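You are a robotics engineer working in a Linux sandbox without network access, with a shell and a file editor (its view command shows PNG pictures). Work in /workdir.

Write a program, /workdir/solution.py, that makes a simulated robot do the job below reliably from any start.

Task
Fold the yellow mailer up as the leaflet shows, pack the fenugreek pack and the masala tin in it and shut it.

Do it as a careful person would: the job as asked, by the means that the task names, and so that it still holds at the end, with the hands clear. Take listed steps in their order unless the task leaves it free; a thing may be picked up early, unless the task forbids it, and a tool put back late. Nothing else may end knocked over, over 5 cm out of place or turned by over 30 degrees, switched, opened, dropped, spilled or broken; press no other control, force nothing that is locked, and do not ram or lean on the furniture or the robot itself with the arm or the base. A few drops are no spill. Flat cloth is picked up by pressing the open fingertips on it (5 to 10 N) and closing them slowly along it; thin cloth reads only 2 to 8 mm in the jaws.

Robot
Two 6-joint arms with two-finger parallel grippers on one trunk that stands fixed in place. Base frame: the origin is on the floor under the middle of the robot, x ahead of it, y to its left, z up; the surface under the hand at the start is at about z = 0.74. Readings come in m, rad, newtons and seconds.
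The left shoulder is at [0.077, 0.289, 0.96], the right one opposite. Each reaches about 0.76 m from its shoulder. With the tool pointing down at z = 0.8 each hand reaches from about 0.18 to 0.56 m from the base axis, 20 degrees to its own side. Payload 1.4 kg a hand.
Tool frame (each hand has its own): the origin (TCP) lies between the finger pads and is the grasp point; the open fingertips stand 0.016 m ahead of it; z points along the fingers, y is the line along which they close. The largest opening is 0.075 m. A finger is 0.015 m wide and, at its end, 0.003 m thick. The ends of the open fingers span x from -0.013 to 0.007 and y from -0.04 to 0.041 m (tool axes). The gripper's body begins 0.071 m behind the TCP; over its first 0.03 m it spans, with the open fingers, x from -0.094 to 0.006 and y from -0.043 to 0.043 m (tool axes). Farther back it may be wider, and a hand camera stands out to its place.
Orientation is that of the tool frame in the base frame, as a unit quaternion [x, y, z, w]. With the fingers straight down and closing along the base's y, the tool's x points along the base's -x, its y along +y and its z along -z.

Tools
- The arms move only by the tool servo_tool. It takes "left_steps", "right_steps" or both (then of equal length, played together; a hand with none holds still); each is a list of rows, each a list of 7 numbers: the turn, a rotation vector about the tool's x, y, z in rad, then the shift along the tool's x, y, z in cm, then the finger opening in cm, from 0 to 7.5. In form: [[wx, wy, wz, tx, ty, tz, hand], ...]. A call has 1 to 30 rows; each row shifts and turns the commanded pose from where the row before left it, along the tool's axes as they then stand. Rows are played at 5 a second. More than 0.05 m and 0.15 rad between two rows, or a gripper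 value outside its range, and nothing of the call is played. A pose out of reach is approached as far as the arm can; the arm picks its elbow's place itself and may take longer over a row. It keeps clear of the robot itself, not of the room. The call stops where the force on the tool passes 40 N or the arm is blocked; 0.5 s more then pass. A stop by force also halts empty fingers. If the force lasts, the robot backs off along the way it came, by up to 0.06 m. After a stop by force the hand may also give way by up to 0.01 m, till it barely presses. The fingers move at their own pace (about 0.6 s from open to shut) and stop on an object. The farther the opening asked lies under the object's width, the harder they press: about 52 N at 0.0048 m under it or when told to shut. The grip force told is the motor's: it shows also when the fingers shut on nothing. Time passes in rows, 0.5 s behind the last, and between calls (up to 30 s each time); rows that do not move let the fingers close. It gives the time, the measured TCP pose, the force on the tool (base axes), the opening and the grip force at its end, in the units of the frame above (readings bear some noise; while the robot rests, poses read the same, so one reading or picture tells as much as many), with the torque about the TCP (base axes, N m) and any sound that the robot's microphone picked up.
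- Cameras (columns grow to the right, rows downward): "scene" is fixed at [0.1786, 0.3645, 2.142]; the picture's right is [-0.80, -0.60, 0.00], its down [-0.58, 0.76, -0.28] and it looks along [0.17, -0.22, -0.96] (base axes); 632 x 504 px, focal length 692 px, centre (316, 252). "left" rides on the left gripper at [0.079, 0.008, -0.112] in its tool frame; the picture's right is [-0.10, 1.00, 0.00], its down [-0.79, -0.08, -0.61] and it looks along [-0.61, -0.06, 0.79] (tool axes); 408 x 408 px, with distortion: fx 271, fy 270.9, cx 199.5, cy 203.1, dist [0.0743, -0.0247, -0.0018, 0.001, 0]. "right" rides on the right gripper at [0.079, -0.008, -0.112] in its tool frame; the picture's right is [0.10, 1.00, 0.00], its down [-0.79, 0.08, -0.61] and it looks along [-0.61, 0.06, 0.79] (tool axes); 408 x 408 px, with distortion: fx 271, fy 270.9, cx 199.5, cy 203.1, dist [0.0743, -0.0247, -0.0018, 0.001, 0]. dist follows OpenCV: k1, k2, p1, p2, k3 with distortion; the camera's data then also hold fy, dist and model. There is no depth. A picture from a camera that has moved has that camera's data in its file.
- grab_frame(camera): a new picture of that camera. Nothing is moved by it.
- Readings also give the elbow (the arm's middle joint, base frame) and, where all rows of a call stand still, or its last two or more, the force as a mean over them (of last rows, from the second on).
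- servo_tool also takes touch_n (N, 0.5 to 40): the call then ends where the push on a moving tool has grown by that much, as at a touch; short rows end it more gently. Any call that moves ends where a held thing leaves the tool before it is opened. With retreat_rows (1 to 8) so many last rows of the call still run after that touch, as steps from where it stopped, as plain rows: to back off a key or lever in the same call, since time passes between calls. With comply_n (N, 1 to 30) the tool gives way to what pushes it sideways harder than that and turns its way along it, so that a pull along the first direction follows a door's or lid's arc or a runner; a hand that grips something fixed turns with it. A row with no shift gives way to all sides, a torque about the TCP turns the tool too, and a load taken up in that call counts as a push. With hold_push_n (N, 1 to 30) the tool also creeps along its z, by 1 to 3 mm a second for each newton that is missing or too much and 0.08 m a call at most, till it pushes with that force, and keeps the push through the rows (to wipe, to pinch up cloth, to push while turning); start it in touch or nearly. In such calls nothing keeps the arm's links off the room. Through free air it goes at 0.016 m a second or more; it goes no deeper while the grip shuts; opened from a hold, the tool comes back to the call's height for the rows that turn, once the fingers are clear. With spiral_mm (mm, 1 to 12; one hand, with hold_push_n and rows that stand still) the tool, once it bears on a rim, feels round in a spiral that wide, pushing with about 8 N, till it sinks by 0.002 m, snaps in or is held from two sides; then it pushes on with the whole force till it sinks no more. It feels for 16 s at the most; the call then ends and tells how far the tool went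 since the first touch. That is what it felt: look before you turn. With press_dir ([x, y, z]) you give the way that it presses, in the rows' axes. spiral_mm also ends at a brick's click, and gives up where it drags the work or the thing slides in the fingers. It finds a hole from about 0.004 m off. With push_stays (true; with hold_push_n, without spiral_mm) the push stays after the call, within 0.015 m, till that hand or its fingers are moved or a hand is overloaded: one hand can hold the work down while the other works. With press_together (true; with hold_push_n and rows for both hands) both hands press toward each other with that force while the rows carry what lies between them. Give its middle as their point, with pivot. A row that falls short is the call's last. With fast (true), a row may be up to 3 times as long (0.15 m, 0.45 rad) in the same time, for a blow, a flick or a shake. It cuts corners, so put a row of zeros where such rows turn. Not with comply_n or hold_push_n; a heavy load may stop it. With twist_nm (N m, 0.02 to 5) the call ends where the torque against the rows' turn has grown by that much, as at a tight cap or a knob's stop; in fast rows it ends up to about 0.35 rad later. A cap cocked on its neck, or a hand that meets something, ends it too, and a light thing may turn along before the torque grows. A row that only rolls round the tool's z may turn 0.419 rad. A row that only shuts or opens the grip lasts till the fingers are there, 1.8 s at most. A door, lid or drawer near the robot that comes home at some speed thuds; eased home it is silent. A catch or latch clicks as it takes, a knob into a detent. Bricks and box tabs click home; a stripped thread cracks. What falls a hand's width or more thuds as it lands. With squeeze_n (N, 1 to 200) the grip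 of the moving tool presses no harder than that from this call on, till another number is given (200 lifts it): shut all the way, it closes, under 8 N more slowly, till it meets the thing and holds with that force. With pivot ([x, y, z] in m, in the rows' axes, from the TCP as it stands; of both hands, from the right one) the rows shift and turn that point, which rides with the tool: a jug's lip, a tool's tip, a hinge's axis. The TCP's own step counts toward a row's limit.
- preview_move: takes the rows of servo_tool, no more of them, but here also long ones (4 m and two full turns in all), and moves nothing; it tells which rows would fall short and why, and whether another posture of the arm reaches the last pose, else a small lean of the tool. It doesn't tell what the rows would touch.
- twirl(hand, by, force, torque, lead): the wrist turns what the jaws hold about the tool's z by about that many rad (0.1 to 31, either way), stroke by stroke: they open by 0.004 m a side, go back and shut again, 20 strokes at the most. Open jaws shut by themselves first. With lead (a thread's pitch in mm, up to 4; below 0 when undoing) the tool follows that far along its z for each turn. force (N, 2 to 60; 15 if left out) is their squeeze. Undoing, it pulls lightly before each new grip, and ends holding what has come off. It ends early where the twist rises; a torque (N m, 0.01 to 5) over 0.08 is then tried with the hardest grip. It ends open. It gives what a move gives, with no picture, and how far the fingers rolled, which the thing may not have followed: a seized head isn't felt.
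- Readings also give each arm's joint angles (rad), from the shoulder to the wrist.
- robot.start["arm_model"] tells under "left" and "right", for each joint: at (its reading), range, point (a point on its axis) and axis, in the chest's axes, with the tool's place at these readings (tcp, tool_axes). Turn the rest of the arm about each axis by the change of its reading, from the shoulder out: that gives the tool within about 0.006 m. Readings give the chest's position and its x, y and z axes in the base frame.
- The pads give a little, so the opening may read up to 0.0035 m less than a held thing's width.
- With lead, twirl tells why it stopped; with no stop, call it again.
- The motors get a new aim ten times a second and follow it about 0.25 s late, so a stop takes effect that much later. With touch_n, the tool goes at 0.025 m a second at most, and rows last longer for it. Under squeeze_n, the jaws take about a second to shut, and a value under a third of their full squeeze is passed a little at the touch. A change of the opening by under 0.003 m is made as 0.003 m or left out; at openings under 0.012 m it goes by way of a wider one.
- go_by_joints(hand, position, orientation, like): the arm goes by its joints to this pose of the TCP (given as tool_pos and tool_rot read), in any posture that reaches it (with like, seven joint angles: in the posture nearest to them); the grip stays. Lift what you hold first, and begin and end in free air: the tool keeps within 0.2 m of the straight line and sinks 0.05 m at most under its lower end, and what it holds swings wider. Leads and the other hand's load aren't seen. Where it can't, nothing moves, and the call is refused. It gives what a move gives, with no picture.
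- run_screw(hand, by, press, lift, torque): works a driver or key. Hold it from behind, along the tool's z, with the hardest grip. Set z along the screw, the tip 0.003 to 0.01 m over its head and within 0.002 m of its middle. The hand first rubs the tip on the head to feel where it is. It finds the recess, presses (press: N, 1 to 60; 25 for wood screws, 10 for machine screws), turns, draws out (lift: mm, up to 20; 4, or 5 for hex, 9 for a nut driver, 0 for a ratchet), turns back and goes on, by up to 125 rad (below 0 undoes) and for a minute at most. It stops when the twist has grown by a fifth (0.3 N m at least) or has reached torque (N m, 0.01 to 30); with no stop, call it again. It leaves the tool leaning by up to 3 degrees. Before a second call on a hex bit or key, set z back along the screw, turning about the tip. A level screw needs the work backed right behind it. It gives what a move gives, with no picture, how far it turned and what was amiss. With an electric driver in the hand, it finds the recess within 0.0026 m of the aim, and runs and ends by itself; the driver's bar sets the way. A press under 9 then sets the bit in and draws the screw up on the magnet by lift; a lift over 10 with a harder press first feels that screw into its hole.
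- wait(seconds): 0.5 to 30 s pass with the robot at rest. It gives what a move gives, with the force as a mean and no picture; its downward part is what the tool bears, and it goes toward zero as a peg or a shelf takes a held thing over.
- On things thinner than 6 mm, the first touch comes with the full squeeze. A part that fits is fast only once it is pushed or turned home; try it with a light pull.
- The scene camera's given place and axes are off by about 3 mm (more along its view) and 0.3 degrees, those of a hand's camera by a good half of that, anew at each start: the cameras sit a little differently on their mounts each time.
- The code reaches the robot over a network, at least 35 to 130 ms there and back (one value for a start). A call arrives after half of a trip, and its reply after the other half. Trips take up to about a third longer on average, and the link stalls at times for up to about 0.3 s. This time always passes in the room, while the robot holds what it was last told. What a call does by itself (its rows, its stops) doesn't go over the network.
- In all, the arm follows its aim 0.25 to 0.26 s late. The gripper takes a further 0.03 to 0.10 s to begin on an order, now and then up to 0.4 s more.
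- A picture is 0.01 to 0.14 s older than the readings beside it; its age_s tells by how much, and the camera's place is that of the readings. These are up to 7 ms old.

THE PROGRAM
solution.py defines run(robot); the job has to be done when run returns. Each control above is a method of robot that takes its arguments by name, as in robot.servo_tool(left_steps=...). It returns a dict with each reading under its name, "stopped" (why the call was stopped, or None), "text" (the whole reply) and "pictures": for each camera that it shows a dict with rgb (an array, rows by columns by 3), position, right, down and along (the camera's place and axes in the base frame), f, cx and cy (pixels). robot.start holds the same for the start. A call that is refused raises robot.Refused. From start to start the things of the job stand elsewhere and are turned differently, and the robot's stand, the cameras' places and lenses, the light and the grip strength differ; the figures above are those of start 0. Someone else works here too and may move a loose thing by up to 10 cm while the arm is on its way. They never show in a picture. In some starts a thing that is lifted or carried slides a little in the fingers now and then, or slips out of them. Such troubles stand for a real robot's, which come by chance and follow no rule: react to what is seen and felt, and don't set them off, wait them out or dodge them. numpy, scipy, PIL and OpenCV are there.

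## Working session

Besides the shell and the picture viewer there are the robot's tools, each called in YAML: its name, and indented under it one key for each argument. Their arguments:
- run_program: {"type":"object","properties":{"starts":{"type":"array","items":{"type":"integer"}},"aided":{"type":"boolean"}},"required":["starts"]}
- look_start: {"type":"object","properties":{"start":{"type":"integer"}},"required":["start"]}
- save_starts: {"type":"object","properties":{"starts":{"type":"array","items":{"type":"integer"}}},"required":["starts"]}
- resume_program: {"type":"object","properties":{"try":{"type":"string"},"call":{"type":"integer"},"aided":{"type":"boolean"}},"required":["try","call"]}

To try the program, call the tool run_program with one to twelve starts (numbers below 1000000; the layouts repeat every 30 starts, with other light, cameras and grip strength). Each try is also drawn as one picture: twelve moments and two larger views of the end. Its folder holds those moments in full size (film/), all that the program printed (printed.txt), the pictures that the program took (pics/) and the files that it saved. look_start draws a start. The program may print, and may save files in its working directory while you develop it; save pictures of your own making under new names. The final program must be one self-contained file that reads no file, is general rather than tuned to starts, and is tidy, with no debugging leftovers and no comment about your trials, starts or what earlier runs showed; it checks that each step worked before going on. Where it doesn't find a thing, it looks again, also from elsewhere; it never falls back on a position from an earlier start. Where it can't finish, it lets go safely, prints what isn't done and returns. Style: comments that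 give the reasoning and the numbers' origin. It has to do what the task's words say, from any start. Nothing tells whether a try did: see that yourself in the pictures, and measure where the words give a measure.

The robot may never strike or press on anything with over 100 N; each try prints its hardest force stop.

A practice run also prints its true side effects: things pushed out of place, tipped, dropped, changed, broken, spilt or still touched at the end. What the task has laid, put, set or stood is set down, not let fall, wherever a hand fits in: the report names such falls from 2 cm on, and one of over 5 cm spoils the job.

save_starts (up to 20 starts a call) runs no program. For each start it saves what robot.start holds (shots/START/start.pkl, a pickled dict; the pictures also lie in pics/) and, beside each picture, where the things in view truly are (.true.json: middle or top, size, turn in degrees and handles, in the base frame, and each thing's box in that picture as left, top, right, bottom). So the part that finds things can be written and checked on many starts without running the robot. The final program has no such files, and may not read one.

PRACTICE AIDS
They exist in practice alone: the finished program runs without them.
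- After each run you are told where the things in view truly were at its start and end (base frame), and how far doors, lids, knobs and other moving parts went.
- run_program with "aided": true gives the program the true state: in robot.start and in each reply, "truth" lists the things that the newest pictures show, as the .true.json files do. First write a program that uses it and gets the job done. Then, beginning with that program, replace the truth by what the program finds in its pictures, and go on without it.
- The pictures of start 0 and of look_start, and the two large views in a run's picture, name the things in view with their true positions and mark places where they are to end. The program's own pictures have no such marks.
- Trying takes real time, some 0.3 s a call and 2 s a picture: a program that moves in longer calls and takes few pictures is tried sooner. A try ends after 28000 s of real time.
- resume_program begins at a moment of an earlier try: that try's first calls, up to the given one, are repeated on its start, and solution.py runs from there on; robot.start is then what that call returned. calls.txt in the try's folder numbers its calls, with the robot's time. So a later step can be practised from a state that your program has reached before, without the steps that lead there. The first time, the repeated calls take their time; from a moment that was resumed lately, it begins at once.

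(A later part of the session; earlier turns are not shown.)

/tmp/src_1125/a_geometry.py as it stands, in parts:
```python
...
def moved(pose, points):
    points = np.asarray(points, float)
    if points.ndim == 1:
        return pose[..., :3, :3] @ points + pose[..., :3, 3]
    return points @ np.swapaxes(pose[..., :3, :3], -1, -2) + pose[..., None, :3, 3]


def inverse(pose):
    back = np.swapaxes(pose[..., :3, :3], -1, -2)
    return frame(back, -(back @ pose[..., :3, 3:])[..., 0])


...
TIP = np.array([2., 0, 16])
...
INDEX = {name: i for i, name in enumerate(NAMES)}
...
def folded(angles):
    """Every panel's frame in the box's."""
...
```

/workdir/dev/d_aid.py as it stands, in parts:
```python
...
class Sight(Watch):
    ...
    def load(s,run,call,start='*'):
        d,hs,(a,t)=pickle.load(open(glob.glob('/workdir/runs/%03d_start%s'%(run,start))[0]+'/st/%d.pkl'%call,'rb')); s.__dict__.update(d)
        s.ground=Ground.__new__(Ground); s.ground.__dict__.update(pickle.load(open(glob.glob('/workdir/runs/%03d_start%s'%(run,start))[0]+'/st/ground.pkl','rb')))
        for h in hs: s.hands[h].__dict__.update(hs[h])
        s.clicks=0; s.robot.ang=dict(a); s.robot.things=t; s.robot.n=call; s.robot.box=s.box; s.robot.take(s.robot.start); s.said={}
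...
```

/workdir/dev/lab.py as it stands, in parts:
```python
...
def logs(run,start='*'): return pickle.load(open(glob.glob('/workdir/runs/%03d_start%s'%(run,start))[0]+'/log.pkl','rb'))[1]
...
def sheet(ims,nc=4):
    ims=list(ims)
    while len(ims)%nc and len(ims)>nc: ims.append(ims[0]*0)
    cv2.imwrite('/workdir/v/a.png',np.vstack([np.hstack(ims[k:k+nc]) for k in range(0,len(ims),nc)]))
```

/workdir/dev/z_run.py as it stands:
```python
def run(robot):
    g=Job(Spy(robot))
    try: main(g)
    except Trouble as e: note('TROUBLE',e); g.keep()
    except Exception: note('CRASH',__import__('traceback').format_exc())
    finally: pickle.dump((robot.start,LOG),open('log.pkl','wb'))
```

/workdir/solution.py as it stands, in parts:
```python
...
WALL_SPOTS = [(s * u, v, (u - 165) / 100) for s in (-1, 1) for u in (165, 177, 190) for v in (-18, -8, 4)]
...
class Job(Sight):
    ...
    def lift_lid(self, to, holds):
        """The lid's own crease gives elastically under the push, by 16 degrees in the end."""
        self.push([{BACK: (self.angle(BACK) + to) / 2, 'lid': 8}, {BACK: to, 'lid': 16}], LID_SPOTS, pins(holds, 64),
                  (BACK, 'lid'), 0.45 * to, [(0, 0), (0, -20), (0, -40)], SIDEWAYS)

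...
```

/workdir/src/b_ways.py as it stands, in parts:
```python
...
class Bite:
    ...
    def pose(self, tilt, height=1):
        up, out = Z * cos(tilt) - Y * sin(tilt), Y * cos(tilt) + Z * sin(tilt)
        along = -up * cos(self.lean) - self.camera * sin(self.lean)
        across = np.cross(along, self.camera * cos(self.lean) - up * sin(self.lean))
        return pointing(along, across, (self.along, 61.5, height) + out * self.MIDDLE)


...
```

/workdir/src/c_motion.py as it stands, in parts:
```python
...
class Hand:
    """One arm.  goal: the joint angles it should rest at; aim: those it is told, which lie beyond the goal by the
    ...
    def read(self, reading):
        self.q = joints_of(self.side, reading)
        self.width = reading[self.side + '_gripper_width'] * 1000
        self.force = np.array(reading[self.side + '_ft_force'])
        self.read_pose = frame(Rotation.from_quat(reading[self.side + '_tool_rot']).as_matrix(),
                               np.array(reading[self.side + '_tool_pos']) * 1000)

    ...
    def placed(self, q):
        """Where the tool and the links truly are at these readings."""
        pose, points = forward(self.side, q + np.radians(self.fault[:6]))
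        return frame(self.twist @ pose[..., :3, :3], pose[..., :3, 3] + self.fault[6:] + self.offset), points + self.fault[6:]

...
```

View /workdir/runs/092_start39/film.png

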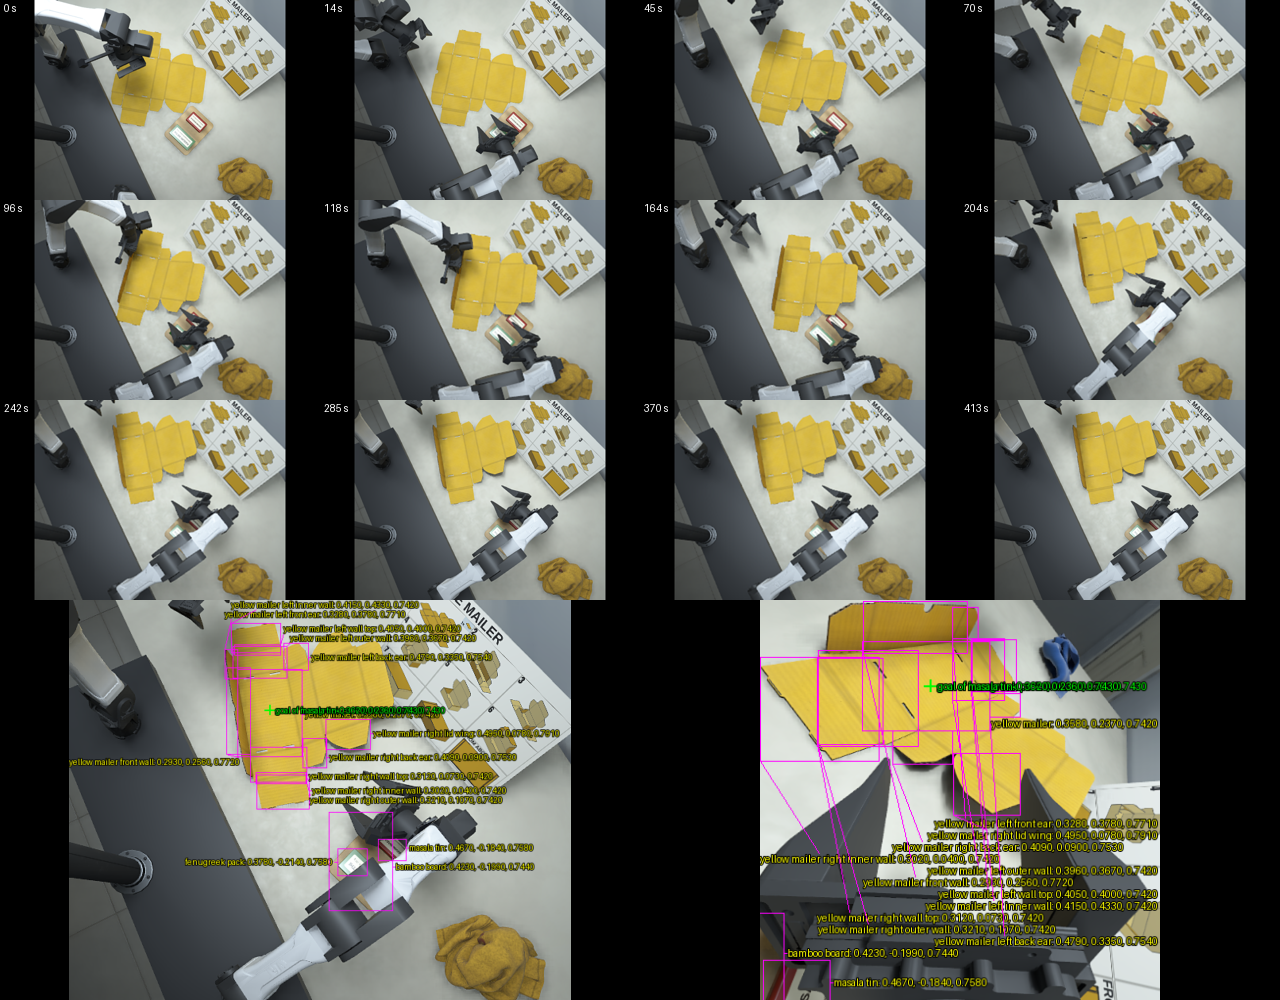

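```bash
cd /workdir; sed -n 88,106p runs/092_start39/calls.txt | cut -c1-170; ls runs/092_start39/pics | head -80 | tr '\n' ' '; ls runs/092_start39/st | sort -n | tr '\n' ' '; cat dev/lab.py
```

```text
88 204.7 s grab_frame
89 209.7 s servo_tool
90 211.3 s servo_tool
91 212.9 s servo_tool
92 216.3 s servo_tool
93 216.4 s grab_frame
94 217.7 s servo_tool
95 224.4 s servo_tool
96 225.2 s servo_tool
97 229.8 s servo_tool
98 232.8 s servo_tool
99 234.1 s servo_tool
100 237.5 s servo_tool
101 242.0 s servo_tool
102 242.1 s grab_frame
103 242.2 s grab_frame
104 242.3 s grab_frame
105 251.0 s servo_tool
106 252.6 s servo_tool
000_left.json 000_left.png 000_right.json 000_right.png 000_scene.json 000_scene.png 001_scene.json 001_scene.png 005_scene.json 005_scene.png 008_scene.json 008_scene.png 009_left.json 009_left.png 010_right.json 010_right.png 013_left.json 013_left.png 028_scene.json 028_scene.png 029_left.json 029_left.png 030_right.json 030_right.png 033_right.json 033_right.png 042_scene.json 042_scene.png 043_left.json 043_left.png 044_right.json 044_right.png 047_left.json 047_left.png 059_scene.json 059_scene.png 060_left.json 060_left.png 061_right.json 061_right.png 065_left.json 065_left.png 073_scene.json 073_scene.png 074_left.json 074_left.png 075_right.json 075_right.png 079_right.json 079_right.png 092_scene.json 092_scene.png 093_left.json 093_left.png 094_right.json 094_right.png 098_left.json 098_left.png 108_scene.json 108_scene.png 109_left.json 109_left.png 110_right.json 110_right.png 116_right.json 116_right.png 127_scene.json 127_scene.png 128_left.json 128_left.png 129_right.json 129_right.png 135_right.json 135_right.png 145_scene.json 145_scene.png 146_left.json 146_left.png 147_right.json 147_right.png ground.pkl 2.pkl 3.pkl 5.pkl 6.pkl 9.pkl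 10.pkl 11.pkl 12.pkl 13.pkl 14.pkl 15.pkl 16.pkl 17.pkl 18.pkl 19.pkl 20.pkl 21.pkl 24.pkl 25.pkl 26.pkl 27.pkl 28.pkl 29.pkl 30.pkl 31.pkl 32.pkl 35.pkl 36.pkl 37.pkl 38.pkl 39.pkl 40.pkl 41.pkl 42.pkl 43.pkl 44.pkl 45.pkl 48.pkl 49.pkl 50.pkl 51.pkl 52.pkl 53.pkl 54.pkl 55.pkl 56.pkl 57.pkl 60.pkl 61.pkl 62.pkl 63.pkl 64.pkl 65.pkl 66.pkl 67.pkl 68.pkl 69.pkl 70.pkl 71.pkl 72.pkl 75.pkl 76.pkl 77.pkl 78.pkl 79.pkl 80.pkl 81.pkl 82.pkl 83.pkl 84.pkl 85.pkl 88.pkl 89.pkl 90.pkl 91.pkl 92.pkl 93.pkl 94.pkl 96.pkl 97.pkl 98.pkl 99.pkl 100.pkl 101.pkl 104.pkl 105.pkl 106.pkl 107.pkl 108.pkl 109.pkl 110.pkl 112.pkl 113.pkl 114.pkl 115.pkl 116.pkl 117.pkl 120.pkl 121.pkl 122.pkl 123.pkl 124.pkl 125.pkl 126.pkl 128.pkl 129.pkl 130.pkl 131.pkl 132.pkl 133.pkl 136.pkl 137.pkl 138.pkl 139.pkl 140.pkl 141.pkl 142.pkl 144.pkl 145.pkl 146.pkl 147.pkl 148.pkl 149.pkl 152.pkl 153.pkl 154.pkl 155.pkl 156.pkl 157.pkl 158.pkl 160.pkl 161.pkl 162.pkl 163.pkl 164.pkl 165.pkl 168.pkl import sys,time,pickle,glob,os; sys.path[:0]=['/workdir/dev','/workdir']
exec(''.join(open('/workdir/src/'+f).read() for f in('a_geometry.py','b_ways.py','c_motion.py','d_sight.py','d_watch.py')))
np.set_printoptions(precision=1,suppress=True,linewidth=170)
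def logs(run,start='*'): return pickle.load(open(glob.glob('/workdir/runs/%03d_start%s'%(run,start))[0]+'/log.pkl','rb'))[1]
def mkview(l,raw=False,seat=None):
    n,c,rd,r,ang,box=l[:6]; H={h:Hand(h,rd) for h in SIDES}
    if len(l)>6:
        for h in H:
            for k in('seat',) if raw else l[6][h]: H[h].__dict__[k]=l[6][h][k]
    if seat is not None and c in H: H[c].seat=seat[c]
    return View(r['pictures'][c],H.values(),H.get(c))
def draw(f,k,zoom=1,crop=None):
    v=f.views[k]; P=f.panels(); own,spots,across,inside=f.edges(k,P); im=v.picture['rgb'][...,::-1].copy(); im=(255*(im/255.)**.8).astype(np.uint8); im[v.seen<.5]//=2
    q=project(v.picture,moved(inverse(f.camera(k)),carried(P,own,spots))); o=np.zeros(2)
    if not v.rider:
        c=project(v.picture,moved(inverse(f.camera(k)),P[0,:3,3]+(30,0,30))); zoom=408/(v.picture['f']/np.linalg.norm(P[0,:3,3]-v.pose[:3,3])*560); o=204-c*zoom
    elif zoom!=1: o=204-q.mean(0)*zoom
    im=cv2.warpAffine(im,np.array([[zoom,0,o[0]],[0,zoom,o[1]]],float),(408,408),flags=cv2.INTER_CUBIC)
    if len(own):
        found,clear,_,_=f.measure(k,P,(own,spots,across,inside),2)
        for p,a,b,i in zip(q*zoom+o,found,clear,inside): cv2.circle(im,tuple(p.round().astype(int).tolist()),1,((255,0,0) if i else (0,160,0)) if b>.5 and abs(a)<1.5 else (0,0,255),-1)
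    return im
def sheet(ims,nc=4):
    ims=list(ims)
    while len(ims)%nc and len(ims)>nc: ims.append(ims[0]*0)
    cv2.imwrite('/workdir/v/a.png',np.vstack([np.hstack(ims[k:k+nc]) for k in range(0,len(ims),nc)]))
```

```bash
cd /workdir; sed -n 1,300p src/a_geometry.py
```

```text
from contextlib import suppress

import cv2
import numpy as np
from scipy.linalg import block_diag
from scipy.optimize import least_squares
from scipy.spatial import cKDTree
from scipy.spatial.transform import Rotation

LEFT, RIGHT = 'left', 'right'
SIDES = (LEFT, RIGHT)
SIGN = {LEFT: -1, RIGHT: 1}
X, Y, Z = np.eye(3)
TABLE = 740.0
HALF = 1.5


# ---------------------------------------------------------------- frames
def unit(v):
    v = np.asarray(v, float)
    return v / np.maximum(np.linalg.norm(v, axis=-1, keepdims=True), 1e-12)


def cos(degrees):
    return np.cos(np.radians(degrees))


def sin(degrees):
    return np.sin(np.radians(degrees))


def frame(axes=np.eye(3), origin=(0, 0, 0)):
    axes, origin = np.asarray(axes, float), np.asarray(origin, float)
    pose = np.zeros(np.broadcast_shapes(axes.shape[:-2], origin.shape[:-1]) + (4, 4))
    pose[..., :3, :3], pose[..., :3, 3], pose[..., 3, 3] = axes, origin, 1
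    return pose


def shift(by):
    return frame(origin=by)


def spin(axis, radians):
    """Rotation matrices about one unit axis."""
    k = np.cross(np.eye(3), axis)
    a = np.asarray(radians, float)[..., None, None]
    return np.eye(3) + np.sin(a) * k + (1 - np.cos(a)) * (k @ k)


def turn(axis, degrees, about=(0, 0, 0)):
    return shift(about) @ frame(spin(axis, np.radians(degrees))) @ shift(-np.asarray(about, float))


def from_rotvec(v):
    return spin(unit(v), np.linalg.norm(v))


def to_rotvec(axes):
    return Rotation.from_matrix(axes).as_rotvec()


def moved(pose, points):
    points = np.asarray(points, float)
    if points.ndim == 1:
        return pose[..., :3, :3] @ points + pose[..., :3, 3]
    return points @ np.swapaxes(pose[..., :3, :3], -1, -2) + pose[..., None, :3, 3]


def inverse(pose):
    back = np.swapaxes(pose[..., :3, :3], -1, -2)
    return frame(back, -(back @ pose[..., :3, 3:])[..., 0])


def lying(x, y, yaw):
    """Frame of something that lies on the table, at the middle of the card's thickness."""
    x, y, yaw = np.broadcast_arrays(x, y, yaw)
    return frame(spin(Z, np.radians(yaw)), np.stack([x, y, np.full(x.shape, TABLE + HALF)], -1))


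def place_of(pose):
    return np.array([pose[0, 3], pose[1, 3], np.degrees(np.arctan2(pose[1, 0], pose[0, 0]))])


# ---------------------------------------------------------------- the arms
ROOT = {LEFT: np.array([60., 300, 960]), RIGHT: np.array([60., -300, 960])}
LINKS = np.array([(20, 0, 0), (0, 0, 264), (-60, 0, 245), (0, 0, 74.)])
WRIST = np.array([-44, 0, -166.3])
MOTOR = np.array([-66., 0, 0])
LOW = np.array([-2.58, -1.536, 0.35, -1.536, -1.536, -2.06])
HIGH = np.array([2.58, 2.06, 3.054, 1.536, 1.536, 2.06])
STIFFNESS = np.array([80, 80, 80, 10, 10, 10.])


def joints_of(side, reading):
    q, sign = reading[side + '_joint angles'], 1 if side == RIGHT else -1
    return np.array([sign * q[0], q[1], q[3], q[4], sign * (q[5] - np.pi / 2), sign * q[6]])


def forward(side, q):
    """Tool pose and the five points shoulder, elbow, forearm's end, wrist, wrist motor."""
    heading = spin(Z, q[..., 0])
    points = [ROOT[side] + heading @ LINKS[0]]
    for i in (1, 2, 3):
        axes = heading @ spin(Y, q[..., 1:i + 1].sum(-1))
        points.append(points[-1] + axes @ LINKS[i])
    points.append(points[-1] + axes @ MOTOR)
    axes = axes @ spin(X, q[..., 4]) @ spin(Z, q[..., 5])
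    return frame(axes, points[3] - axes @ WRIST), np.stack(points, -2)


def backward(side, pose):
    """Joint angles for tool poses, and how far (rad) they stay inside the joints' ranges."""
    x, y, z = np.moveaxis(moved(pose, WRIST) - ROOT[side], -1, 0)
    heading = np.arctan2(y, x)
    m = spin(Z, -heading) @ pose[..., :3, :3]
    dip = np.arctan2(m[..., 0, 2], m[..., 2, 2]) % (2 * np.pi)
    out, up = np.hypot(x, y) - LINKS[0, 0] - LINKS[3, 2] * np.sin(dip), z - LINKS[3, 2] * np.cos(dip)
    upper, fore = np.linalg.norm(LINKS[1:3], axis=1)
    bend = np.arccos(np.clip((out ** 2 + up ** 2 - upper ** 2 - fore ** 2) / (2 * upper * fore), -1, 1))
    shoulder = np.arctan2(out, up) - np.arctan2(fore * np.sin(bend), upper + fore * np.cos(bend))
    elbow = bend - np.arctan2(LINKS[2, 0], LINKS[2, 2])
    q = np.stack([heading, shoulder, elbow, dip - shoulder - elbow, -np.arcsin(np.clip(m[..., 1, 2], -1, 1)),
                  np.arctan2(m[..., 1, 0], m[..., 1, 1])], -1)
    return q, np.minimum(q - LOW, HIGH - q).min(-1)


def hinges(side, q):
    """The joints' axes and a point on each."""
    pose, at = forward(side, q)
    heading = spin(Z, q[..., 0])
    bend, swing = heading[..., 1], (heading @ spin(Y, q[..., 1:4].sum(-1)))[..., 0]
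    return (np.stack([heading[..., 2], bend, bend, bend, swing, pose[..., :3, 2]], -2),
            np.concatenate([0 * at[..., :1, :] + ROOT[side], at[..., (0, 1, 2, 3, 3), :]], -2))


def levers(side, q, point):
    """Motion (m per rad) of a point of the tool for each joint."""
    axes, anchors = hinges(side, q)
    return np.cross(axes, moved(forward(side, q)[0], point)[..., None, :] - anchors) / 1000


def softness(side, q):
    """How far (degrees per N) the hand tips over when its fingertips press down."""
    pose, at = forward(side, q)
    arms = (moved(pose, TIP)[..., None, :] - at) @ spin(Z, q[..., 0])
    ahead = (arms[..., :3, 0] / STIFFNESS[1:4]).sum(-1)
    aside = arms[..., 3, 1] * np.cos(q[..., 1:4].sum(-1)) / STIFFNESS[4]
    return np.degrees(np.hypot(ahead, aside) / 1000)


# ---------------------------------------------------------------- the hand's shape
TIP = np.array([2., 0, 16])
FINGER = np.array([(-60, -80, 24), (-43, -46, 17), (-19, -30, 7.5), (4, -13, 3.5), (16, -2, 3.)])
FINGER_BACK = 7.0
LINK = 42
BLOCKS = np.array([[(-94, -45, -101), (8, 45, -60)], [(68, -24, -136), (100, 24, -104)],
                   [(-14, -8, -130), (70, 8, -115)], [(-76, -32, -198), (-12, 32, -100)]], float)
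BONES = np.array([np.interp(np.r_[0:1:6j, 1.2:2:6j, 2.33:4:6j], range(5), one) for one in np.eye(5)]).T


def lattice(low, high, step):
    axes = [np.linspace(a, b, int(np.ceil((b - a) / step)) + 1) for a, b in zip(low, high)]
    return np.stack(np.meshgrid(*axes), -1).reshape(-1, len(axes))


CORNERS = np.vstack([lattice(a, b, 999) for a, b in BLOCKS])
BULK = np.vstack([lattice(a, b, 34) for a, b in BLOCKS])


def finger_points(opening):
    return np.array([(x, s * (opening / 2 + y), z) for s in (1, -1) for z, edge, thick in FINGER
                     for x in (edge, FINGER_BACK) for y in (0, thick)])


HULL = np.vstack([CORNERS, finger_points(50)[1::2]])


def finger_gap(points, opening):
    """Distance of points (tool axes) from the fingers, never overrated."""
    x, y, z = np.moveaxis(points, -1, 0)
    out = abs(y) - opening / 2
    edge, thick = np.interp(z, FINGER[:, 0], FINGER[:, 1]), np.interp(z, FINGER[:, 0], FINGER[:, 2])
    return np.maximum.reduce([z - FINGER[-1, 0], FINGER[0, 0] - z, x - FINGER_BACK, 0.75 * (edge - x),
                              -out, out - thick])


def body_gap(points):
    x, y, z = np.moveaxis(points, -1, 0)
    return np.minimum.reduce([np.maximum(np.maximum(abs(x - c[0]) - h[0], abs(y - c[1]) - h[1]), abs(z - c[2]) - h[2])
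                              for c, h in zip(BLOCKS.mean(1), (BLOCKS[:, 1] - BLOCKS[:, 0]) / 2)])


def bones(points):
    """Points along upper arm (6), forearm (6), wrist (3) and wrist motor (3)."""
    return BONES @ points


GUARDED = np.vstack([CORNERS, finger_points(75).reshape(2, len(FINGER), 4, 3)[:, (0, -1), 1::2].reshape(-1, 3)])


def trunk_gap(pose):
    """Room between the hand and where it may not go: the robot's stand and the arms' feet, which the robot refuses
    to come within 22 mm of, and the room's side walls."""
    x, y, z = np.moveaxis(moved(pose, GUARDED), -1, 0)
    stand = np.linalg.norm(np.maximum([x - 146, abs(y) - 426, z - 851], 0), axis=0)
    foot = np.linalg.norm([x - 60, abs(y) - 300, np.maximum(z - 980, 0)], axis=0) - 51
    return np.minimum.reduce([stand - 22, foot - 22, x - 40, y + 570, 720 - y]).min(-1)


# ---------------------------------------------------------------- the blank
def mirrored(half):
    return half + [(-u, v) for u, v in half[::-1]]


def blank():
    """name: (parent, point on the crease, direction away from the crease, outline)."""
    panels = {'floor': (None, (0, 61.5), (0, -1), mirrored([(103.2, -61.5), (103.2, 61.5)])),
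              'front wall': ('floor', (0, -61.5), (0, -1), mirrored([(100, -61.5), (100, -124.5)])),
              'back wall': ('floor', (0, 61.5), (0, 1), mirrored([(100, 61.5), (100, 125)])),
              'lid': ('back wall', (0, 125), (0, 1), mirrored([(92, 125), (92, 243)])),
              'flap': ('lid', (0, 243), (0, 1), mirrored([(87, 243), (87, 280), (81, 294), (67, 300)]))}
    ear = [(100, 66), (153, 66), (157, 70), (157, 106), (133, 119), (100, 122)]
    for side, s in ((LEFT, -1), (RIGHT, 1)):
        for name, parent, outline in (
                ('front ear', 'front wall', [(u, -v) for u, v in ear]),
                ('back ear', 'back wall', ear),
                ('outer wall', 'floor', [(103.2, -61.5), (166.3, -61.5), (166.3, 61.5), (103.2, 61.5)]),
                ('wall top', side + ' outer wall', [(166.3, -58.5), (173, -58.5), (173, 58.5), (166.3, 58.5)]),
                ('inner wall', side + ' wall top', [(173, -58.5), (235, -56), (235, 56), (173, 58.5)]),
                ('wing', 'lid', [(92, 125), (110, 135), (130, 156), (146, 180), (146, 217), (92, 236)])):
            panels[side + ' ' + name] = (parent, (s * outline[0][0], 0), (s, 0), [(s * u, v) for u, v in outline])
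    return panels


def anticlockwise(outline):
    p = np.array(outline, float)
    q = np.roll(p, -1, 0)
    return p if (p[:, 0] * q[:, 1] - p[:, 1] * q[:, 0]).sum() > 0 else p[::-1]


WALL_PARTS = (' outer wall', ' wall top', ' inner wall')
PANELS = blank()
NAMES = list(PANELS)
INDEX = {name: i for i, name in enumerate(NAMES)}
OUTLINE = {name: anticlockwise(panel[3]) for name, panel in PANELS.items()}
OUTWARD = {name: unit(np.roll(p, -1, 0) - p)[:, ::-1] * (1, -1) for name, p in OUTLINE.items()}


def flat(p):
    p = np.asarray(p, float)
    return np.concatenate([p, np.zeros(p.shape[:-1] + (1,))], -1)


def crease(name):
    """A point on a panel's crease, the direction away from it and the axis it folds up about."""
    point, out = flat(PANELS[name][1]), flat(PANELS[name][2])
    return point, out, np.cross(out, Z)


def outside(name, p):
    """How far points of the flat blank lie outside a panel (below 0: inside)."""
    return (p[..., :2] @ OUTWARD[name].T - (OUTWARD[name] * OUTLINE[name]).sum(1)).max(-1)


def folded(angles):
    """Every panel's frame in the box's."""
    poses = []
    for name in NAMES:
        point, _, axis = crease(name)
        poses.append((poses[INDEX[PANELS[name][0]]] if poses else np.eye(4)) @ turn(axis, angles.get(name, 0), point))
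    return np.array(poses)


def rim(outline, step):
    """Points along an outline and its outward normals there."""
    points, normals = [], []
    for a, b in zip(outline, np.roll(outline, -1, 0)):
        count = int(np.ceil(np.linalg.norm(b - a) / step))
        points += [a + (b - a) * (i + 0.5) / count for i in range(count)]
        normals += [unit(b - a)[::-1] * (1, -1)] * count
    return flat(points), flat(normals)


def dots(name):
    inner = lattice(OUTLINE[name].min(0), OUTLINE[name].max(0), 15)
    return np.vstack([flat(OUTLINE[name]), rim(OUTLINE[name], 8)[0], flat(inner[outside(name, inner) < -5])])


DOTS = np.vstack([dots(name) for name in NAMES])
DOT_PANEL = np.concatenate([np.full(len(dots(name)), i) for i, name in enumerate(NAMES)])


def carried(poses, panels, points):
    return (poses[panels, :3, :3] @ points[..., None])[..., 0] + poses[panels, :3, 3]


def cloud(angles):
    return carried(folded(angles), DOT_PANEL, DOTS)
```

```bash
cd /workdir; for s in 32 33 34 35 37 38 40 41; do echo "#### $s"; awk '/-- lift_lid/{p=1} /ear not in/{p=0} p' runs/092_start$s/out.txt | grep -v settle | cut -c1-150 | head -24; done
```

```text
#### 32
-- lift_lid 136
drag [ 333.8  228.1 -116.4] [ 340.  240. -105.]
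72 look l [0. 0. 0.] NOFIT
82 == t=183 [ 341.7  236.8 -105. ] q73  
plan 0.12 right room 17 [-177 -18 2 h15 l-31,-8] [129 194 44 h-59 l58,20]
84 l -177 -18 12 F 3 -3 6 w64 LWT=-0
98 == t=232 [ 341.9  236.7 -105. ] q75 BW=24 
-- lid not lifted 1
-- lift_lid 136
plan 0.12 right room 17 [-177 -18 2 h15 l-31,-8] [130 196 38 h-59 l58,20]
106 r 119 -43 92 F 1 2 3 w0 LBE=-1 RLW=9
108 r 159 141 136 F -2 5 -2 w0 BW=75 RLW=2
114 == t=280 [ 342.2  237.  -105. ] q89  
-- back wall not up 0
plan 0.20 right room 4 [-177 -18 2 h15 l-31,-8] [82 91 44 h-65 l45,30]
121 r 87 23 22 F -2 6 3 w0 B(0 -14 -4) LBE=-3 BW=136 RBE=-3
122 r 89 21 17 F -0 6 11 w0 B(0 -14 -4) LBE=-7 BW=139 RBE=-7
123 r 114 99 61 F -3 4 -2 w0 B(0 -14 -4) LBE=-1 BW=80 RBE=-1
129 == t=316 [ 329.4  240.9 -108.9] q87  
-- back wall not up 1
plan 0.53 right room 5 [-190 -18 1 h-60 l-8,14] [82 87 47 h-68 l38,30]
136 r 91 19 35 F 2 6 7 w0 LBE=-7 BW=140 RBE=-6
137 r 92 15 27 F 2 5 14 w0 LBE=-27 BW=148 RBE=-27
138 r 110 101 65 F -3 4 -1 w0 LBE=-10 BW=86 RBE=-10
#### 33
-- lift_lid 136
drag [384.7  77.  -71.7] [ 460.  160. -125.]
60 look l [-2.3 -2.6 -2.1] q47 of 92
70 == t=148 [ 457.5  162.  -124.4] q77  
plan 0.56 right room 18 [-177 -8 2 h45 l-22,-22] [130 195 40 h-51 l52,30]
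78 r 122 -44 87 F 1 3 2 w0 LBE=-2 RBE=-2 RLW=9
80 r 158 146 131 F 0 0 -2 w0 RLW=2
86 == t=187 [ 457.3  161.5 -124.4] q89 BW=76 
-- back wall not up 0
plan 0.20 right room 5 [-177 -8 2 h45 l-22,-22] [82 90 45 h-72 l30,30]
91 look r [ 1.3 -0.4  0.6] q58 of 118
93 r 89 22 30 F 2 8 9 w0 LBE=-7 BW=140 RBE=-7
94 r 91 18 23 F 0 7 12 w0 LBE=-25 BW=147 RBE=-25
95 r 107 103 65 F 0 0 -2 w0 LBE=-10 BW=85 RBE=-10
101 == t=225 [ 457.2  161.6 -124.6] q85  
#### 34
-- lift_lid 136
plan 0.88 right room 17 [-190 -18 1 h-45 l-6,6] [129 197 35 h-59 l58,20]
84 look r [-2.4 -1.8  1.1] q60 of 70
87 r 119 -43 88 F -1 2 3 w0 RLW=8
89 r 158 151 129 F -0 -1 -2 w0 RLW=2
95 == t=209 [ 422.   155.9 -114. ] q89 BW=75 
-- back wall not up 0
plan 0.27 right room 4 [-177 -18 2 h15 l-31,-8] [82 91 45 h-65 l45,30]
102 r 81 32 27 F -1 7 3 w0 LBE=-4 RBE=-4 BW=137
103 r 98 24 -1 F 1 5 9 w0 B(2 -25 -6) LBE=-1 RBE=-1 BW=79
104 r 117 109 63 F -1 -1 -2 w0 B(2 -25 -6) BW=77
110 == t=242 [ 399.6  161.7 -120.6] q90  
-- back wall not up 1
plan 0.44 right room 5 [-177 -18 2 h30 l-27,-15] [82 88 46 h-72 l30,30]
117 r 91 22 28 F 2 7 10 w0 LBE=-7 RBE=-7 BW=140
118 r 92 19 22 F 1 6 14 w0 LBE=-24 RBE=-24 BW=147
119 r 105 106 70 F -1 -1 -1 w0 LBE=-8 RBE=-8 BW=85
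125 == t=273 [ 396.5  162.1 -121.8] q88  
#### 35
-- lift_lid 136
plan 0.40 right room 16 [-177 -18 2 h15 l-31,-8] [129 197 36 h-68 l63,10]
70 r 121 -42 89 F 0 2 4 w0 LBE=-1 RLW=8
72 r 161 137 137 F -1 3 -2 w0 RLW=2
78 == t=182 [ 444.3  123.8 -116.3] q91 BW=75 
-- back wall not up 0
plan 0.32 right room 3 [-177 -18 2 h15 l-31,-8] [82 90 45 h-78 l33,20]
85 r 89 26 30 F 1 7 8 w0 BW=139 RBE=-5 LBE=-5
86 r 91 21 23 F 1 7 16 w0 BW=148 RBE=-25 LBE=-25
87 r 108 100 70 F -0 -1 -1 w0 BW=85 RBE=-10 LBE=-10
93 == t=219 [ 442.1  124.7 -117.3] q89  !LBE~-1/-10
#### 37
-- lift_lid 136
plan 0.96 right room 18 [-190 -18 2 h-30 l-21,12] [130 193 47 h-59 l58,20]
74 r 123 -45 86 F 0 2 2 w0 B(0 -4 -1) RBE=-1 RLW=9
76 r 158 140 140 F 0 -1 -1 w0 B(0 -4 -1) RLW=2
82 == t=174 [ 374.8  105.9 -111.5] q94 BW=75 
-- back wall not up 0
plan 0.65 right room 5 [-190 -18 1 h-60 l-8,14] [82 91 44 h-72 l30,30]
89 r 92 16 28 F 2 6 9 w0 B(1 -8 -3) BW=140 RBE=-6 LBE=-7
90 r 93 9 21 F -0 6 15 w0 B(0 -10 -3) BW=148 RBE=-26 LBE=-26
91 r 101 101 75 F 1 -0 -1 w0 B(0 -10 -3) BW=85 RBE=-10 LBE=-10
97 == t=210 [ 364.7  109.2 -114.2] q94  
#### 38
-- lift_lid 136
drag [434.1 175.3 -27.1] [ 440.  320. -115.]
74 look l [-1.3  1.4  0.5] q48 of 90
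77 l -128 67 41 F 3 1 -0 w3 B(-60 133 -87) FW=79
79 l 59 -79 158 F 1 -0 -3 w44 tilt24 B=24
84 == t=191 [ 444.   320.  -114.1] q83 tilt24 
drag [ 444.   320.  -114.1] [ 420.  320. -125.]
87 look l [ 1.8  1.9 -0. ] q56 of 143
90 l -3 -61 87 F -3 4 -1 w3 B(10 -19 -10) tilt23 FW=81
96 == t=223 [ 422.3  319.6 -124.2] q86 tilt24 
plan 0.46 right room 18 [-190 -8 2 h60 l-15,-27] [130 196 38 h-51 l52,30]
98 l -188 -5 5 F 3 -1 2 w63 B(4 0 0) B=0 LFE=1
112 == t=263 [ 421.4  315.1 -123.4] q88 tilt23 B=23 
-- lid not lifted 1
-- lift_lid 136
plan 0.59 right room 15 [-177 -18 2 h-45 l-0,-0] [129 197 35 h-51 l52,30]
114 l -176 -16 4 F 0 -1 1 w63 tilt1 B=0
120 r 121 -42 88 F 1 1 2 w0 B(-1 -7 -1) RLW=8
122 r 157 155 127 F -4 2 -1 w0 B(-1 -7 -1) BW=74 RLW=2
128 == t=306 [ 418.1  316.6 -124.3] q90  
-- back wall not up 0
plan -0.15 right room 4 [-190 -8 2 h60 l-15,-27] [82 92 43 h-65 l45,30]
135 r 90 24 32 F 4 7 9 w0 BW=140 LBE=-7 RBE=-7
136 r 91 22 26 F 2 5 11 w0 BW=147 LBE=-24 RBE=-24
#### 40
-- lift_lid 136
drag [401.9 114.2 -55.4] [ 420.  240. -125.]
116 r -135 4 47 F 5 -6 -0 w3 B(-92 87 -68) tilt1 L=-2
117 r 89 -87 81 F -6 -2 1 w44 B(4 -23 -4) tilt22 B=22 FW=77
123 == t=242 [ 399.5  249.2 -128.7] q84 tilt22 
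drag [ 399.5  249.2 -128.7] [ 400.  240. -115.]
126 look l [-2.2  2.  -0.5] q58 of 117
128 l -65 -45 89 F 2 -3 1 w3 B(-4 -4 -0) tilt23 FW=82
135 == t=275 [ 401.4  242.9 -115.1] q84 tilt23 
plan 0.86 right room 18 [-190 -18 1 h-45 l-6,6] [130 196 38 h-51 l52,30]
137 l -189 -23 5 F -1 1 3 w64 B=0
140 look r [  3.6 -11.    3.1] q83 of 110
TROUBLE the right arm does not reach there
147 == t=299 [ 401.   242.7 -114.9] q84 tilt23 B=23 
-- lid not lifted 1
-- lift_lid 136
plan 0.69 right room 17 [-190 -18 1 h-60 l-4,7] [130 197 36 h-59 l58,20]
149 l -190 -23 5 F -0 3 4 w64 B=0
155 r 119 -42 93 F 0 2 4 w0 LBE=-1 RLW=7
156 r 120 -43 91 F -0 2 3 w0 RBE=-2
157 r 160 151 132 F -3 3 -2 w0 BW=76 L=1 RLW=2
163 == t=339 [ 399.4  243.7 -115.2] q90  
-- back wall not up 0
plan 0.33 right room 5 [-177 -18 2 h30 l-27,-15] [82 90 45 h-68 l38,30]
#### 41
-- lift_lid 136
plan 0.78 right room 18 [-190 -18 1 h-45 l-6,6] [130 195 40 h-59 l58,20]
94 r 120 -43 87 F 0 1 2 w0 RBE=-1 RLW=9
95 r 121 -44 87 F -0 1 4 w0 LBE=-2
96 r 161 139 136 F -1 -1 -2 w0 BW=75 RLW=2
102 == t=211 [ 401.   156.7 -116. ] q92  
-- back wall not up 0
plan 0.40 right room 5 [-177 -18 2 h15 l-31,-8] [82 91 44 h-72 l30,30]
109 r 90 22 27 F 1 7 9 w0 BW=140 RBE=-7 LBE=-7
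110 r 92 17 20 F -0 7 13 w0 BW=147 RBE=-24 LBE=-24
111 r 106 98 71 F -0 0 -2 w0 BW=85 RBE=-9 LBE=-9
117 == t=245 [ 400.   156.4 -116.6] q91  
```

```bash
cd /workdir; cat > /tmp/t1.py <<'E'
exec(open('/workdir/dev/lab.py').read())
for n in (92,93,94,96,97,98):
    d,hs,(a,t)=pickle.load(open('/workdir/runs/092_start39/st/%d.pkl'%n,'rb'))
    h=Hand.__new__(Hand); h.__dict__.update(hs['right'])
    P=inverse(d['box'])@h.pose(); G=inverse(d['box'])@h.placed(h.goal)[0]
    W=folded(d['angles'])[INDEX['right wing']]
    print(n,moved(P,TIP),moved(G,TIP),'in wing',moved(inverse(W)@P,TIP),{k:round(v) for k,v in d['angles'].items() if abs(v)>1},{k:round(v) for k,v in a.items() if abs(v)>1},h.fault,h.offset,h.force)
E
python3 /tmp/t1.py; cat > /tmp/t2.py <<'E'
exec(open('/workdir/dev/lab.py').read())
L=logs(92,39); print([(l[0],l[1]) for l in L][20:40])
ims=[l[3]['pictures'][l[1]]['rgb'][...,::-1] for l in L if l[0] in(93,109,125)]
sheet(ims,3)
E
python3 /tmp/t2.py
```

```text
92 [168.6 212.9  59.6] [168.1 211.6  55.3] in wing [168.6 224.2   3.5] {'front wall': 77, 'back wall': 21, 'left back ear': -1, 'left outer wall': -2, 'left inner wall': 1, 'right front ear': -2, 'right back ear': -4, 'right outer wall': -2, 'right wing': -2} {'right front ear': -1, 'front wall': 78, 'back wall': 24, 'left front ear': -1, 'left back ear': 1} [ 0.2  0.6 -0.3  1.1  1.6 -1.9  2.2  3.2 -0.3] [0. 0. 0.] [-6.3 -0.7  1.5]
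93 [165.  214.7  62. ] [164.4 213.4  57.7] in wing [164.9 226.8   4.9] {'front wall': 77, 'back wall': 21, 'left back ear': -1, 'left outer wall': -2, 'left inner wall': 1, 'right front ear': -2, 'right back ear': -4, 'right outer wall': -2, 'right wing': -2} {'right front ear': -1, 'front wall': 78, 'back wall': 24, 'left front ear': -1, 'left back ear': 1} [ 0.3  0.4 -0.2  1.   1.6 -1.7  2.7  3.  -0.5] [0.2 0.4 1.5] [-6.3 -0.7  1.5]
94 [129.9 192.4  40.8] [129.7 196.2  37.4] in wing [130.1 198.4  -7.8] {'front wall': 77, 'back wall': 21, 'left back ear': -1, 'left outer wall': -2, 'left inner wall': 1, 'right front ear': -2, 'right back ear': -4, 'right outer wall': -2, 'right wing': -2} {'right front ear': -1, 'front wall': 78, 'back wall': 24, 'left front ear': -1, 'left back ear': 1} [ 0.3  0.4 -0.2  1.   1.6 -1.7  2.7  3.  -0.5] [0.2 0.4 1.5] [0.7 0.4 2. ]
96 [123.6 -48.   84.1] [121.9 -47.2  85.4] in wing [120.1 -10.2 119.2] {'front wall': 77, 'back wall': 21, 'left back ear': -1, 'left outer wall': -2, 'left inner wall': 1, 'right front ear': -2, 'right back ear': -4, 'right outer wall': -2, 'right wing': -2} {'right front ear': -1, 'front wall': 78, 'back wall': 24, 'left front ear': -1, 'left back ear': 1} [ 0.3  0.4 -0.2  1.   1.6 -1.7  2.7  3.  -0.5] [0.2 0.4 1.5] [ 0.5 -0.4  2.8]
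97 [124.2 -48.3  83.6] [121.9 -47.2  85.4] in wing [120.7 -10.7 118.8] {'front wall': 77, 'back wall': 21, 'left back ear': -1, 'left outer wall': -2, 'left inner wall': 1, 'right front ear': -2, 'right back ear': -4, 'right outer wall': -2, 'right wing': -2} {'right front ear': -1, 'front wall': 78, 'back wall': 24, 'left front ear': -1, 'left back ear': 1} [ 0.3  0.4 -0.2  1.   1.6 -1.7  2.7  3.  -0.5] [0.2 0.4 1.5] [ 0.1 -0.1  1.9]
98 [160.  142.7 133. ] [160.2 137.7 142.7] in wing [157.2 185.3  97. ] {'front wall': 77, 'back wall': 21, 'left back ear': -1, 'left outer wall': -2, 'left inner wall': 1, 'right front ear': -2, 'right back ear': -4, 'right outer wall': -2, 'right wing': -2} {'right front ear': -1, 'front wall': 78, 'back wall': 24, 'left front ear': -1, 'left back ear': 1} [ 0.3  0.4 -0.2  1.   1.6 -1.7  2.7  3.  -0.5] [0.2 0.4 1.5] [ 5.1  1.1 -1.6]
[(60, 'right'), (63, 'right'), (73, 'scene'), (74, 'left'), (75, 'right'), (78, 'left'), (86, 'scene'), (87, 'left'), (88, 'right'), (93, 'right'), (102, 'scene'), (103, 'left'), (104, 'right'), (109, 'right'), (118, 'scene'), (119, 'left'), (120, 'right'), (125, 'right'), (134, 'scene'), (135, 'left')]
```

View /workdir/v/a.png

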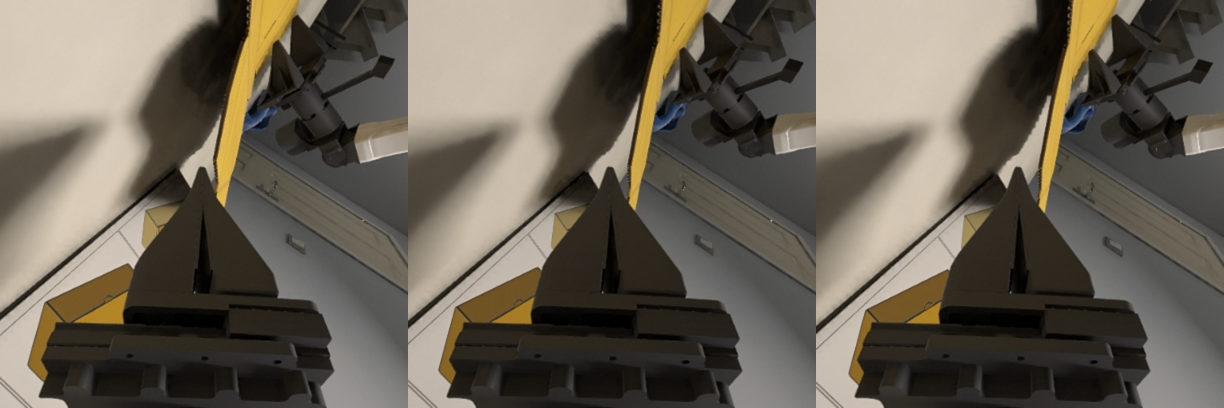

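```bash
cd /workdir; cat > dev/x.py <<'E'
exec(open('/workdir/dev/x_main.py').read())
def resumed(g):
    g.load(92,88,39); g.loud=True; g.fine=2; g.snap=('w',); g.lift_lid(136,WALL_SPOTS)
E
cat src/a_*.py src/b_*.py src/c_*.py src/d_*.py dev/d_aid.py src/e_*.py dev/z_run.py dev/x.py > solution.py
```

```text
(no output)
```

resume_program:
  try: "092_start39"
  call: 88
  aided: true

```text
start 39: the program ran to its end; ended at 258 s after 58 calls; force stops 0; side effects: none; picture: runs/093_start39/film.png
truly, at the start (base frame, m): yellow mailer middle [0.345, 0.129, 0.741], turned -127.0 degrees; fenugreek pack middle [0.378, -0.214, 0.758], turned 109.0 degrees; yellow mailer inside top [0.348, 0.127, 0.743], turned -127.0 degrees; masala tin middle [0.467, -0.184, 0.758], turned 109.0 degrees; yellow t-shirt middle [0.533, -0.491, 0.772], its own corners (two of the hem, then the upper outer ends) [[0.454, -0.495, 0.741], [0.526, -0.487, 0.741], [0.582, -0.589, 0.741], [0.478, -0.414, 0.741]], the middle of its top edge [0.617, -0.514, 0.745], 21% lying open; yellow mailer right front ear middle [0.196, 0.082, 0.741], turned to -0.0 degrees (shut 90.0, open 0.0); yellow mailer front wall middle [0.271, 0.185, 0.741], turned to 0.0 degrees (shut 90.0, open 0.0); yellow mailer right outer wall middle [0.264, 0.021, 0.741], turned to 0.0 degrees (shut 90.0, open 0.0); yellow mailer right wall top middle [0.244, -0.007, 0.741], turned to 0.0 degrees (shut 90.0, open 0.0); yellow mailer right inner wall middle [0.223, -0.035, 0.741], turned to 0.0 degrees (shut 90.0, open 0.0); yellow mailer right back ear middle [0.343, -0.028, 0.741], turned to 0.0 degrees (shut 90.0, open 0.0); yellow mailer back wall middle [0.42, 0.073, 0.741], turned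 to -0.0 degrees (shut 90.0, open 0.0); yellow mailer left front ear middle [0.348, 0.286, 0.741], turned to -0.0 degrees (shut 90.0, open 0.0); yellow mailer left outer wall middle [0.426, 0.237, 0.741], turned to 0.0 degrees (shut 90.0, open 0.0); yellow mailer left wall top middle [0.447, 0.265, 0.741], turned to 0.0 degrees (shut 90.0, open 0.0); yellow mailer left back ear middle [0.495, 0.176, 0.741], turned to 0.0 degrees (shut 90.0, open 0.0)
truly, at the end (base frame, m): yellow mailer middle [0.359, 0.238, 0.742], turned -106.0 degrees; fenugreek pack middle [0.378, -0.214, 0.758], turned 109.0 degrees; yellow mailer inside top [0.362, 0.236, 0.743], turned -106.0 degrees; masala tin middle [0.467, -0.184, 0.758], turned 109.0 degrees; yellow mailer left front ear middle [0.328, 0.379, 0.771], turned to -1.1 degrees (shut 90.0, open 0.0); yellow mailer right lid wing middle [0.495, 0.078, 0.792], turned to 0.8 degrees (shut 90.0, open 0.0); bamboo board middle [0.423, -0.199, 0.744], turned 109.0 degrees; yellow mailer right back ear middle [0.409, 0.091, 0.754], turned to -0.2 degrees (shut 90.0, open 0.0); yellow mailer left outer wall middle [0.396, 0.367, 0.742], turned to 0.0 degrees (shut 90.0, open 0.0); yellow mailer front wall middle [0.293, 0.256, 0.772], turned to 77.7 degrees (shut 90.0, open 0.0); yellow mailer left wall top middle [0.405, 0.401, 0.742], turned to -0.2 degrees (shut 90.0, open 0.0); yellow mailer right inner wall middle [0.302, 0.041, 0.742], turned to -0.0 degrees (shut 90.0, open 0.0); yellow mailer left inner wall middle [0.415, 0.434, 0.742], turned to 0.2 degrees (shut 90.0, open 0.0); yellow mailer right wall top middle [0.312, 0.074, 0.742], turned to 0.0 degrees (shut 90.0, open 0.0); yellow mailer left back ear middle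 [0.479, 0.335, 0.754], turned to 1.1 degrees (shut 90.0, open 0.0); yellow mailer right outer wall middle [0.321, 0.108, 0.742], turned to 0.0 degrees (shut 90.0, open 0.0)
truly, parts that move: yellow mailer right front ear turns from 90 (shut) to 0 (open) degrees: -0 at the start, -6.2 to -0 on the way, -1.1 at the end; yellow mailer front wall turns from 90 (shut) to 0 (open) degrees: 0 at the start, 0 to 138.9 on the way, 77.7 at the end; yellow mailer right outer wall turns from 90 (shut) to 0 (open) degrees: 0 at the start, 0 to 0.1 on the way, 0 at the end; yellow mailer right wall top turns from 90 (shut) to 0 (open) degrees: 0 at the start, -0.1 to 0 on the way, 0 at the end; yellow mailer right inner wall turns from 90 (shut) to 0 (open) degrees: 0 at the start, 0 to 0 on the way, -0 at the end; yellow mailer right back ear turns from 90 (shut) to 0 (open) degrees: 0 at the start, -0.2 to 0 on the way, -0.2 at the end; yellow mailer back wall turns from 90 (shut) to 0 (open) degrees: -0 at the start, -0 to 62.9 on the way, 24.1 at the end; yellow mailer left front ear turns from 90 (shut) to 0 (open) degrees: -0 at the start, -6.2 to 1.9 on the way, -1.1 at the end
```

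```bash
cd /workdir; cat runs/093_start39/out.txt | cut -c1-140 | head -24; cat > /tmp/t2.py <<'E'
exec(open('/workdir/dev/lab.py').read())
L=logs(93,39)
ims=[l[3]['pictures'][l[1]]['rgb'][...,::-1] for l in L if l[1]=='right'][:8]
sheet([cv2.resize(i,(300,300)) for i in ims],4)
E
python3 /tmp/t2.py
```

```text
-- lift_lid 136
plan 0.89 right room 14 [-190 -18 2 h-15 l-23,6] [129 198 30 h-59 l58,20]
90 l -189 -20 4 F -0 -0 3 w65 FW=78 BW=24
91 l -192 -20 0 F 0 -2 18 w65 
94 r 128 196 36 F -0 0 0 w0 
95 r 128 188 50 F -4 6 -1 w0 BW=26
97 r 127 168 82 F -2 6 -2 w0 tilt3 BW=34 LOW=2 RLW=4
99 r 124 137 110 F -3 5 -2 w0 tilt4 BW=48 RLW=8 L=3
101 r 123 94 126 F -2 5 -0 w0 BW=24 LOW=0 RLW=1 L=-0
103 r 124 54 132 F -3 3 -1 w0 
105 r 125 14 123 F -3 3 -3 w0 
107 r 125 -20 106 F -0 2 2 w0 
109 r 125 -49 84 F 0 1 3 w0 
111 r 123 -47 86 F -0 1 2 w0 
113 r 123 -47 86 F 1 1 2 w0 
115 r 123 -47 86 F 0 1 2 w0 
117 r 123 -47 86 F 1 -0 1 w0 
119 r 123 -48 85 F -0 1 2 w0 
121 r 123 -48 85 F 0 1 3 w0 
123 r 123 -49 85 F -0 0 2 w0 
125 r 123 -49 85 F 0 1 1 w0 
127 r 123 -49 85 F 1 0 1 w0 
129 r 120 -30 97 F -0 -0 -3 w0 
131 r 118 5 124 F 0 0 -2 w0 
```

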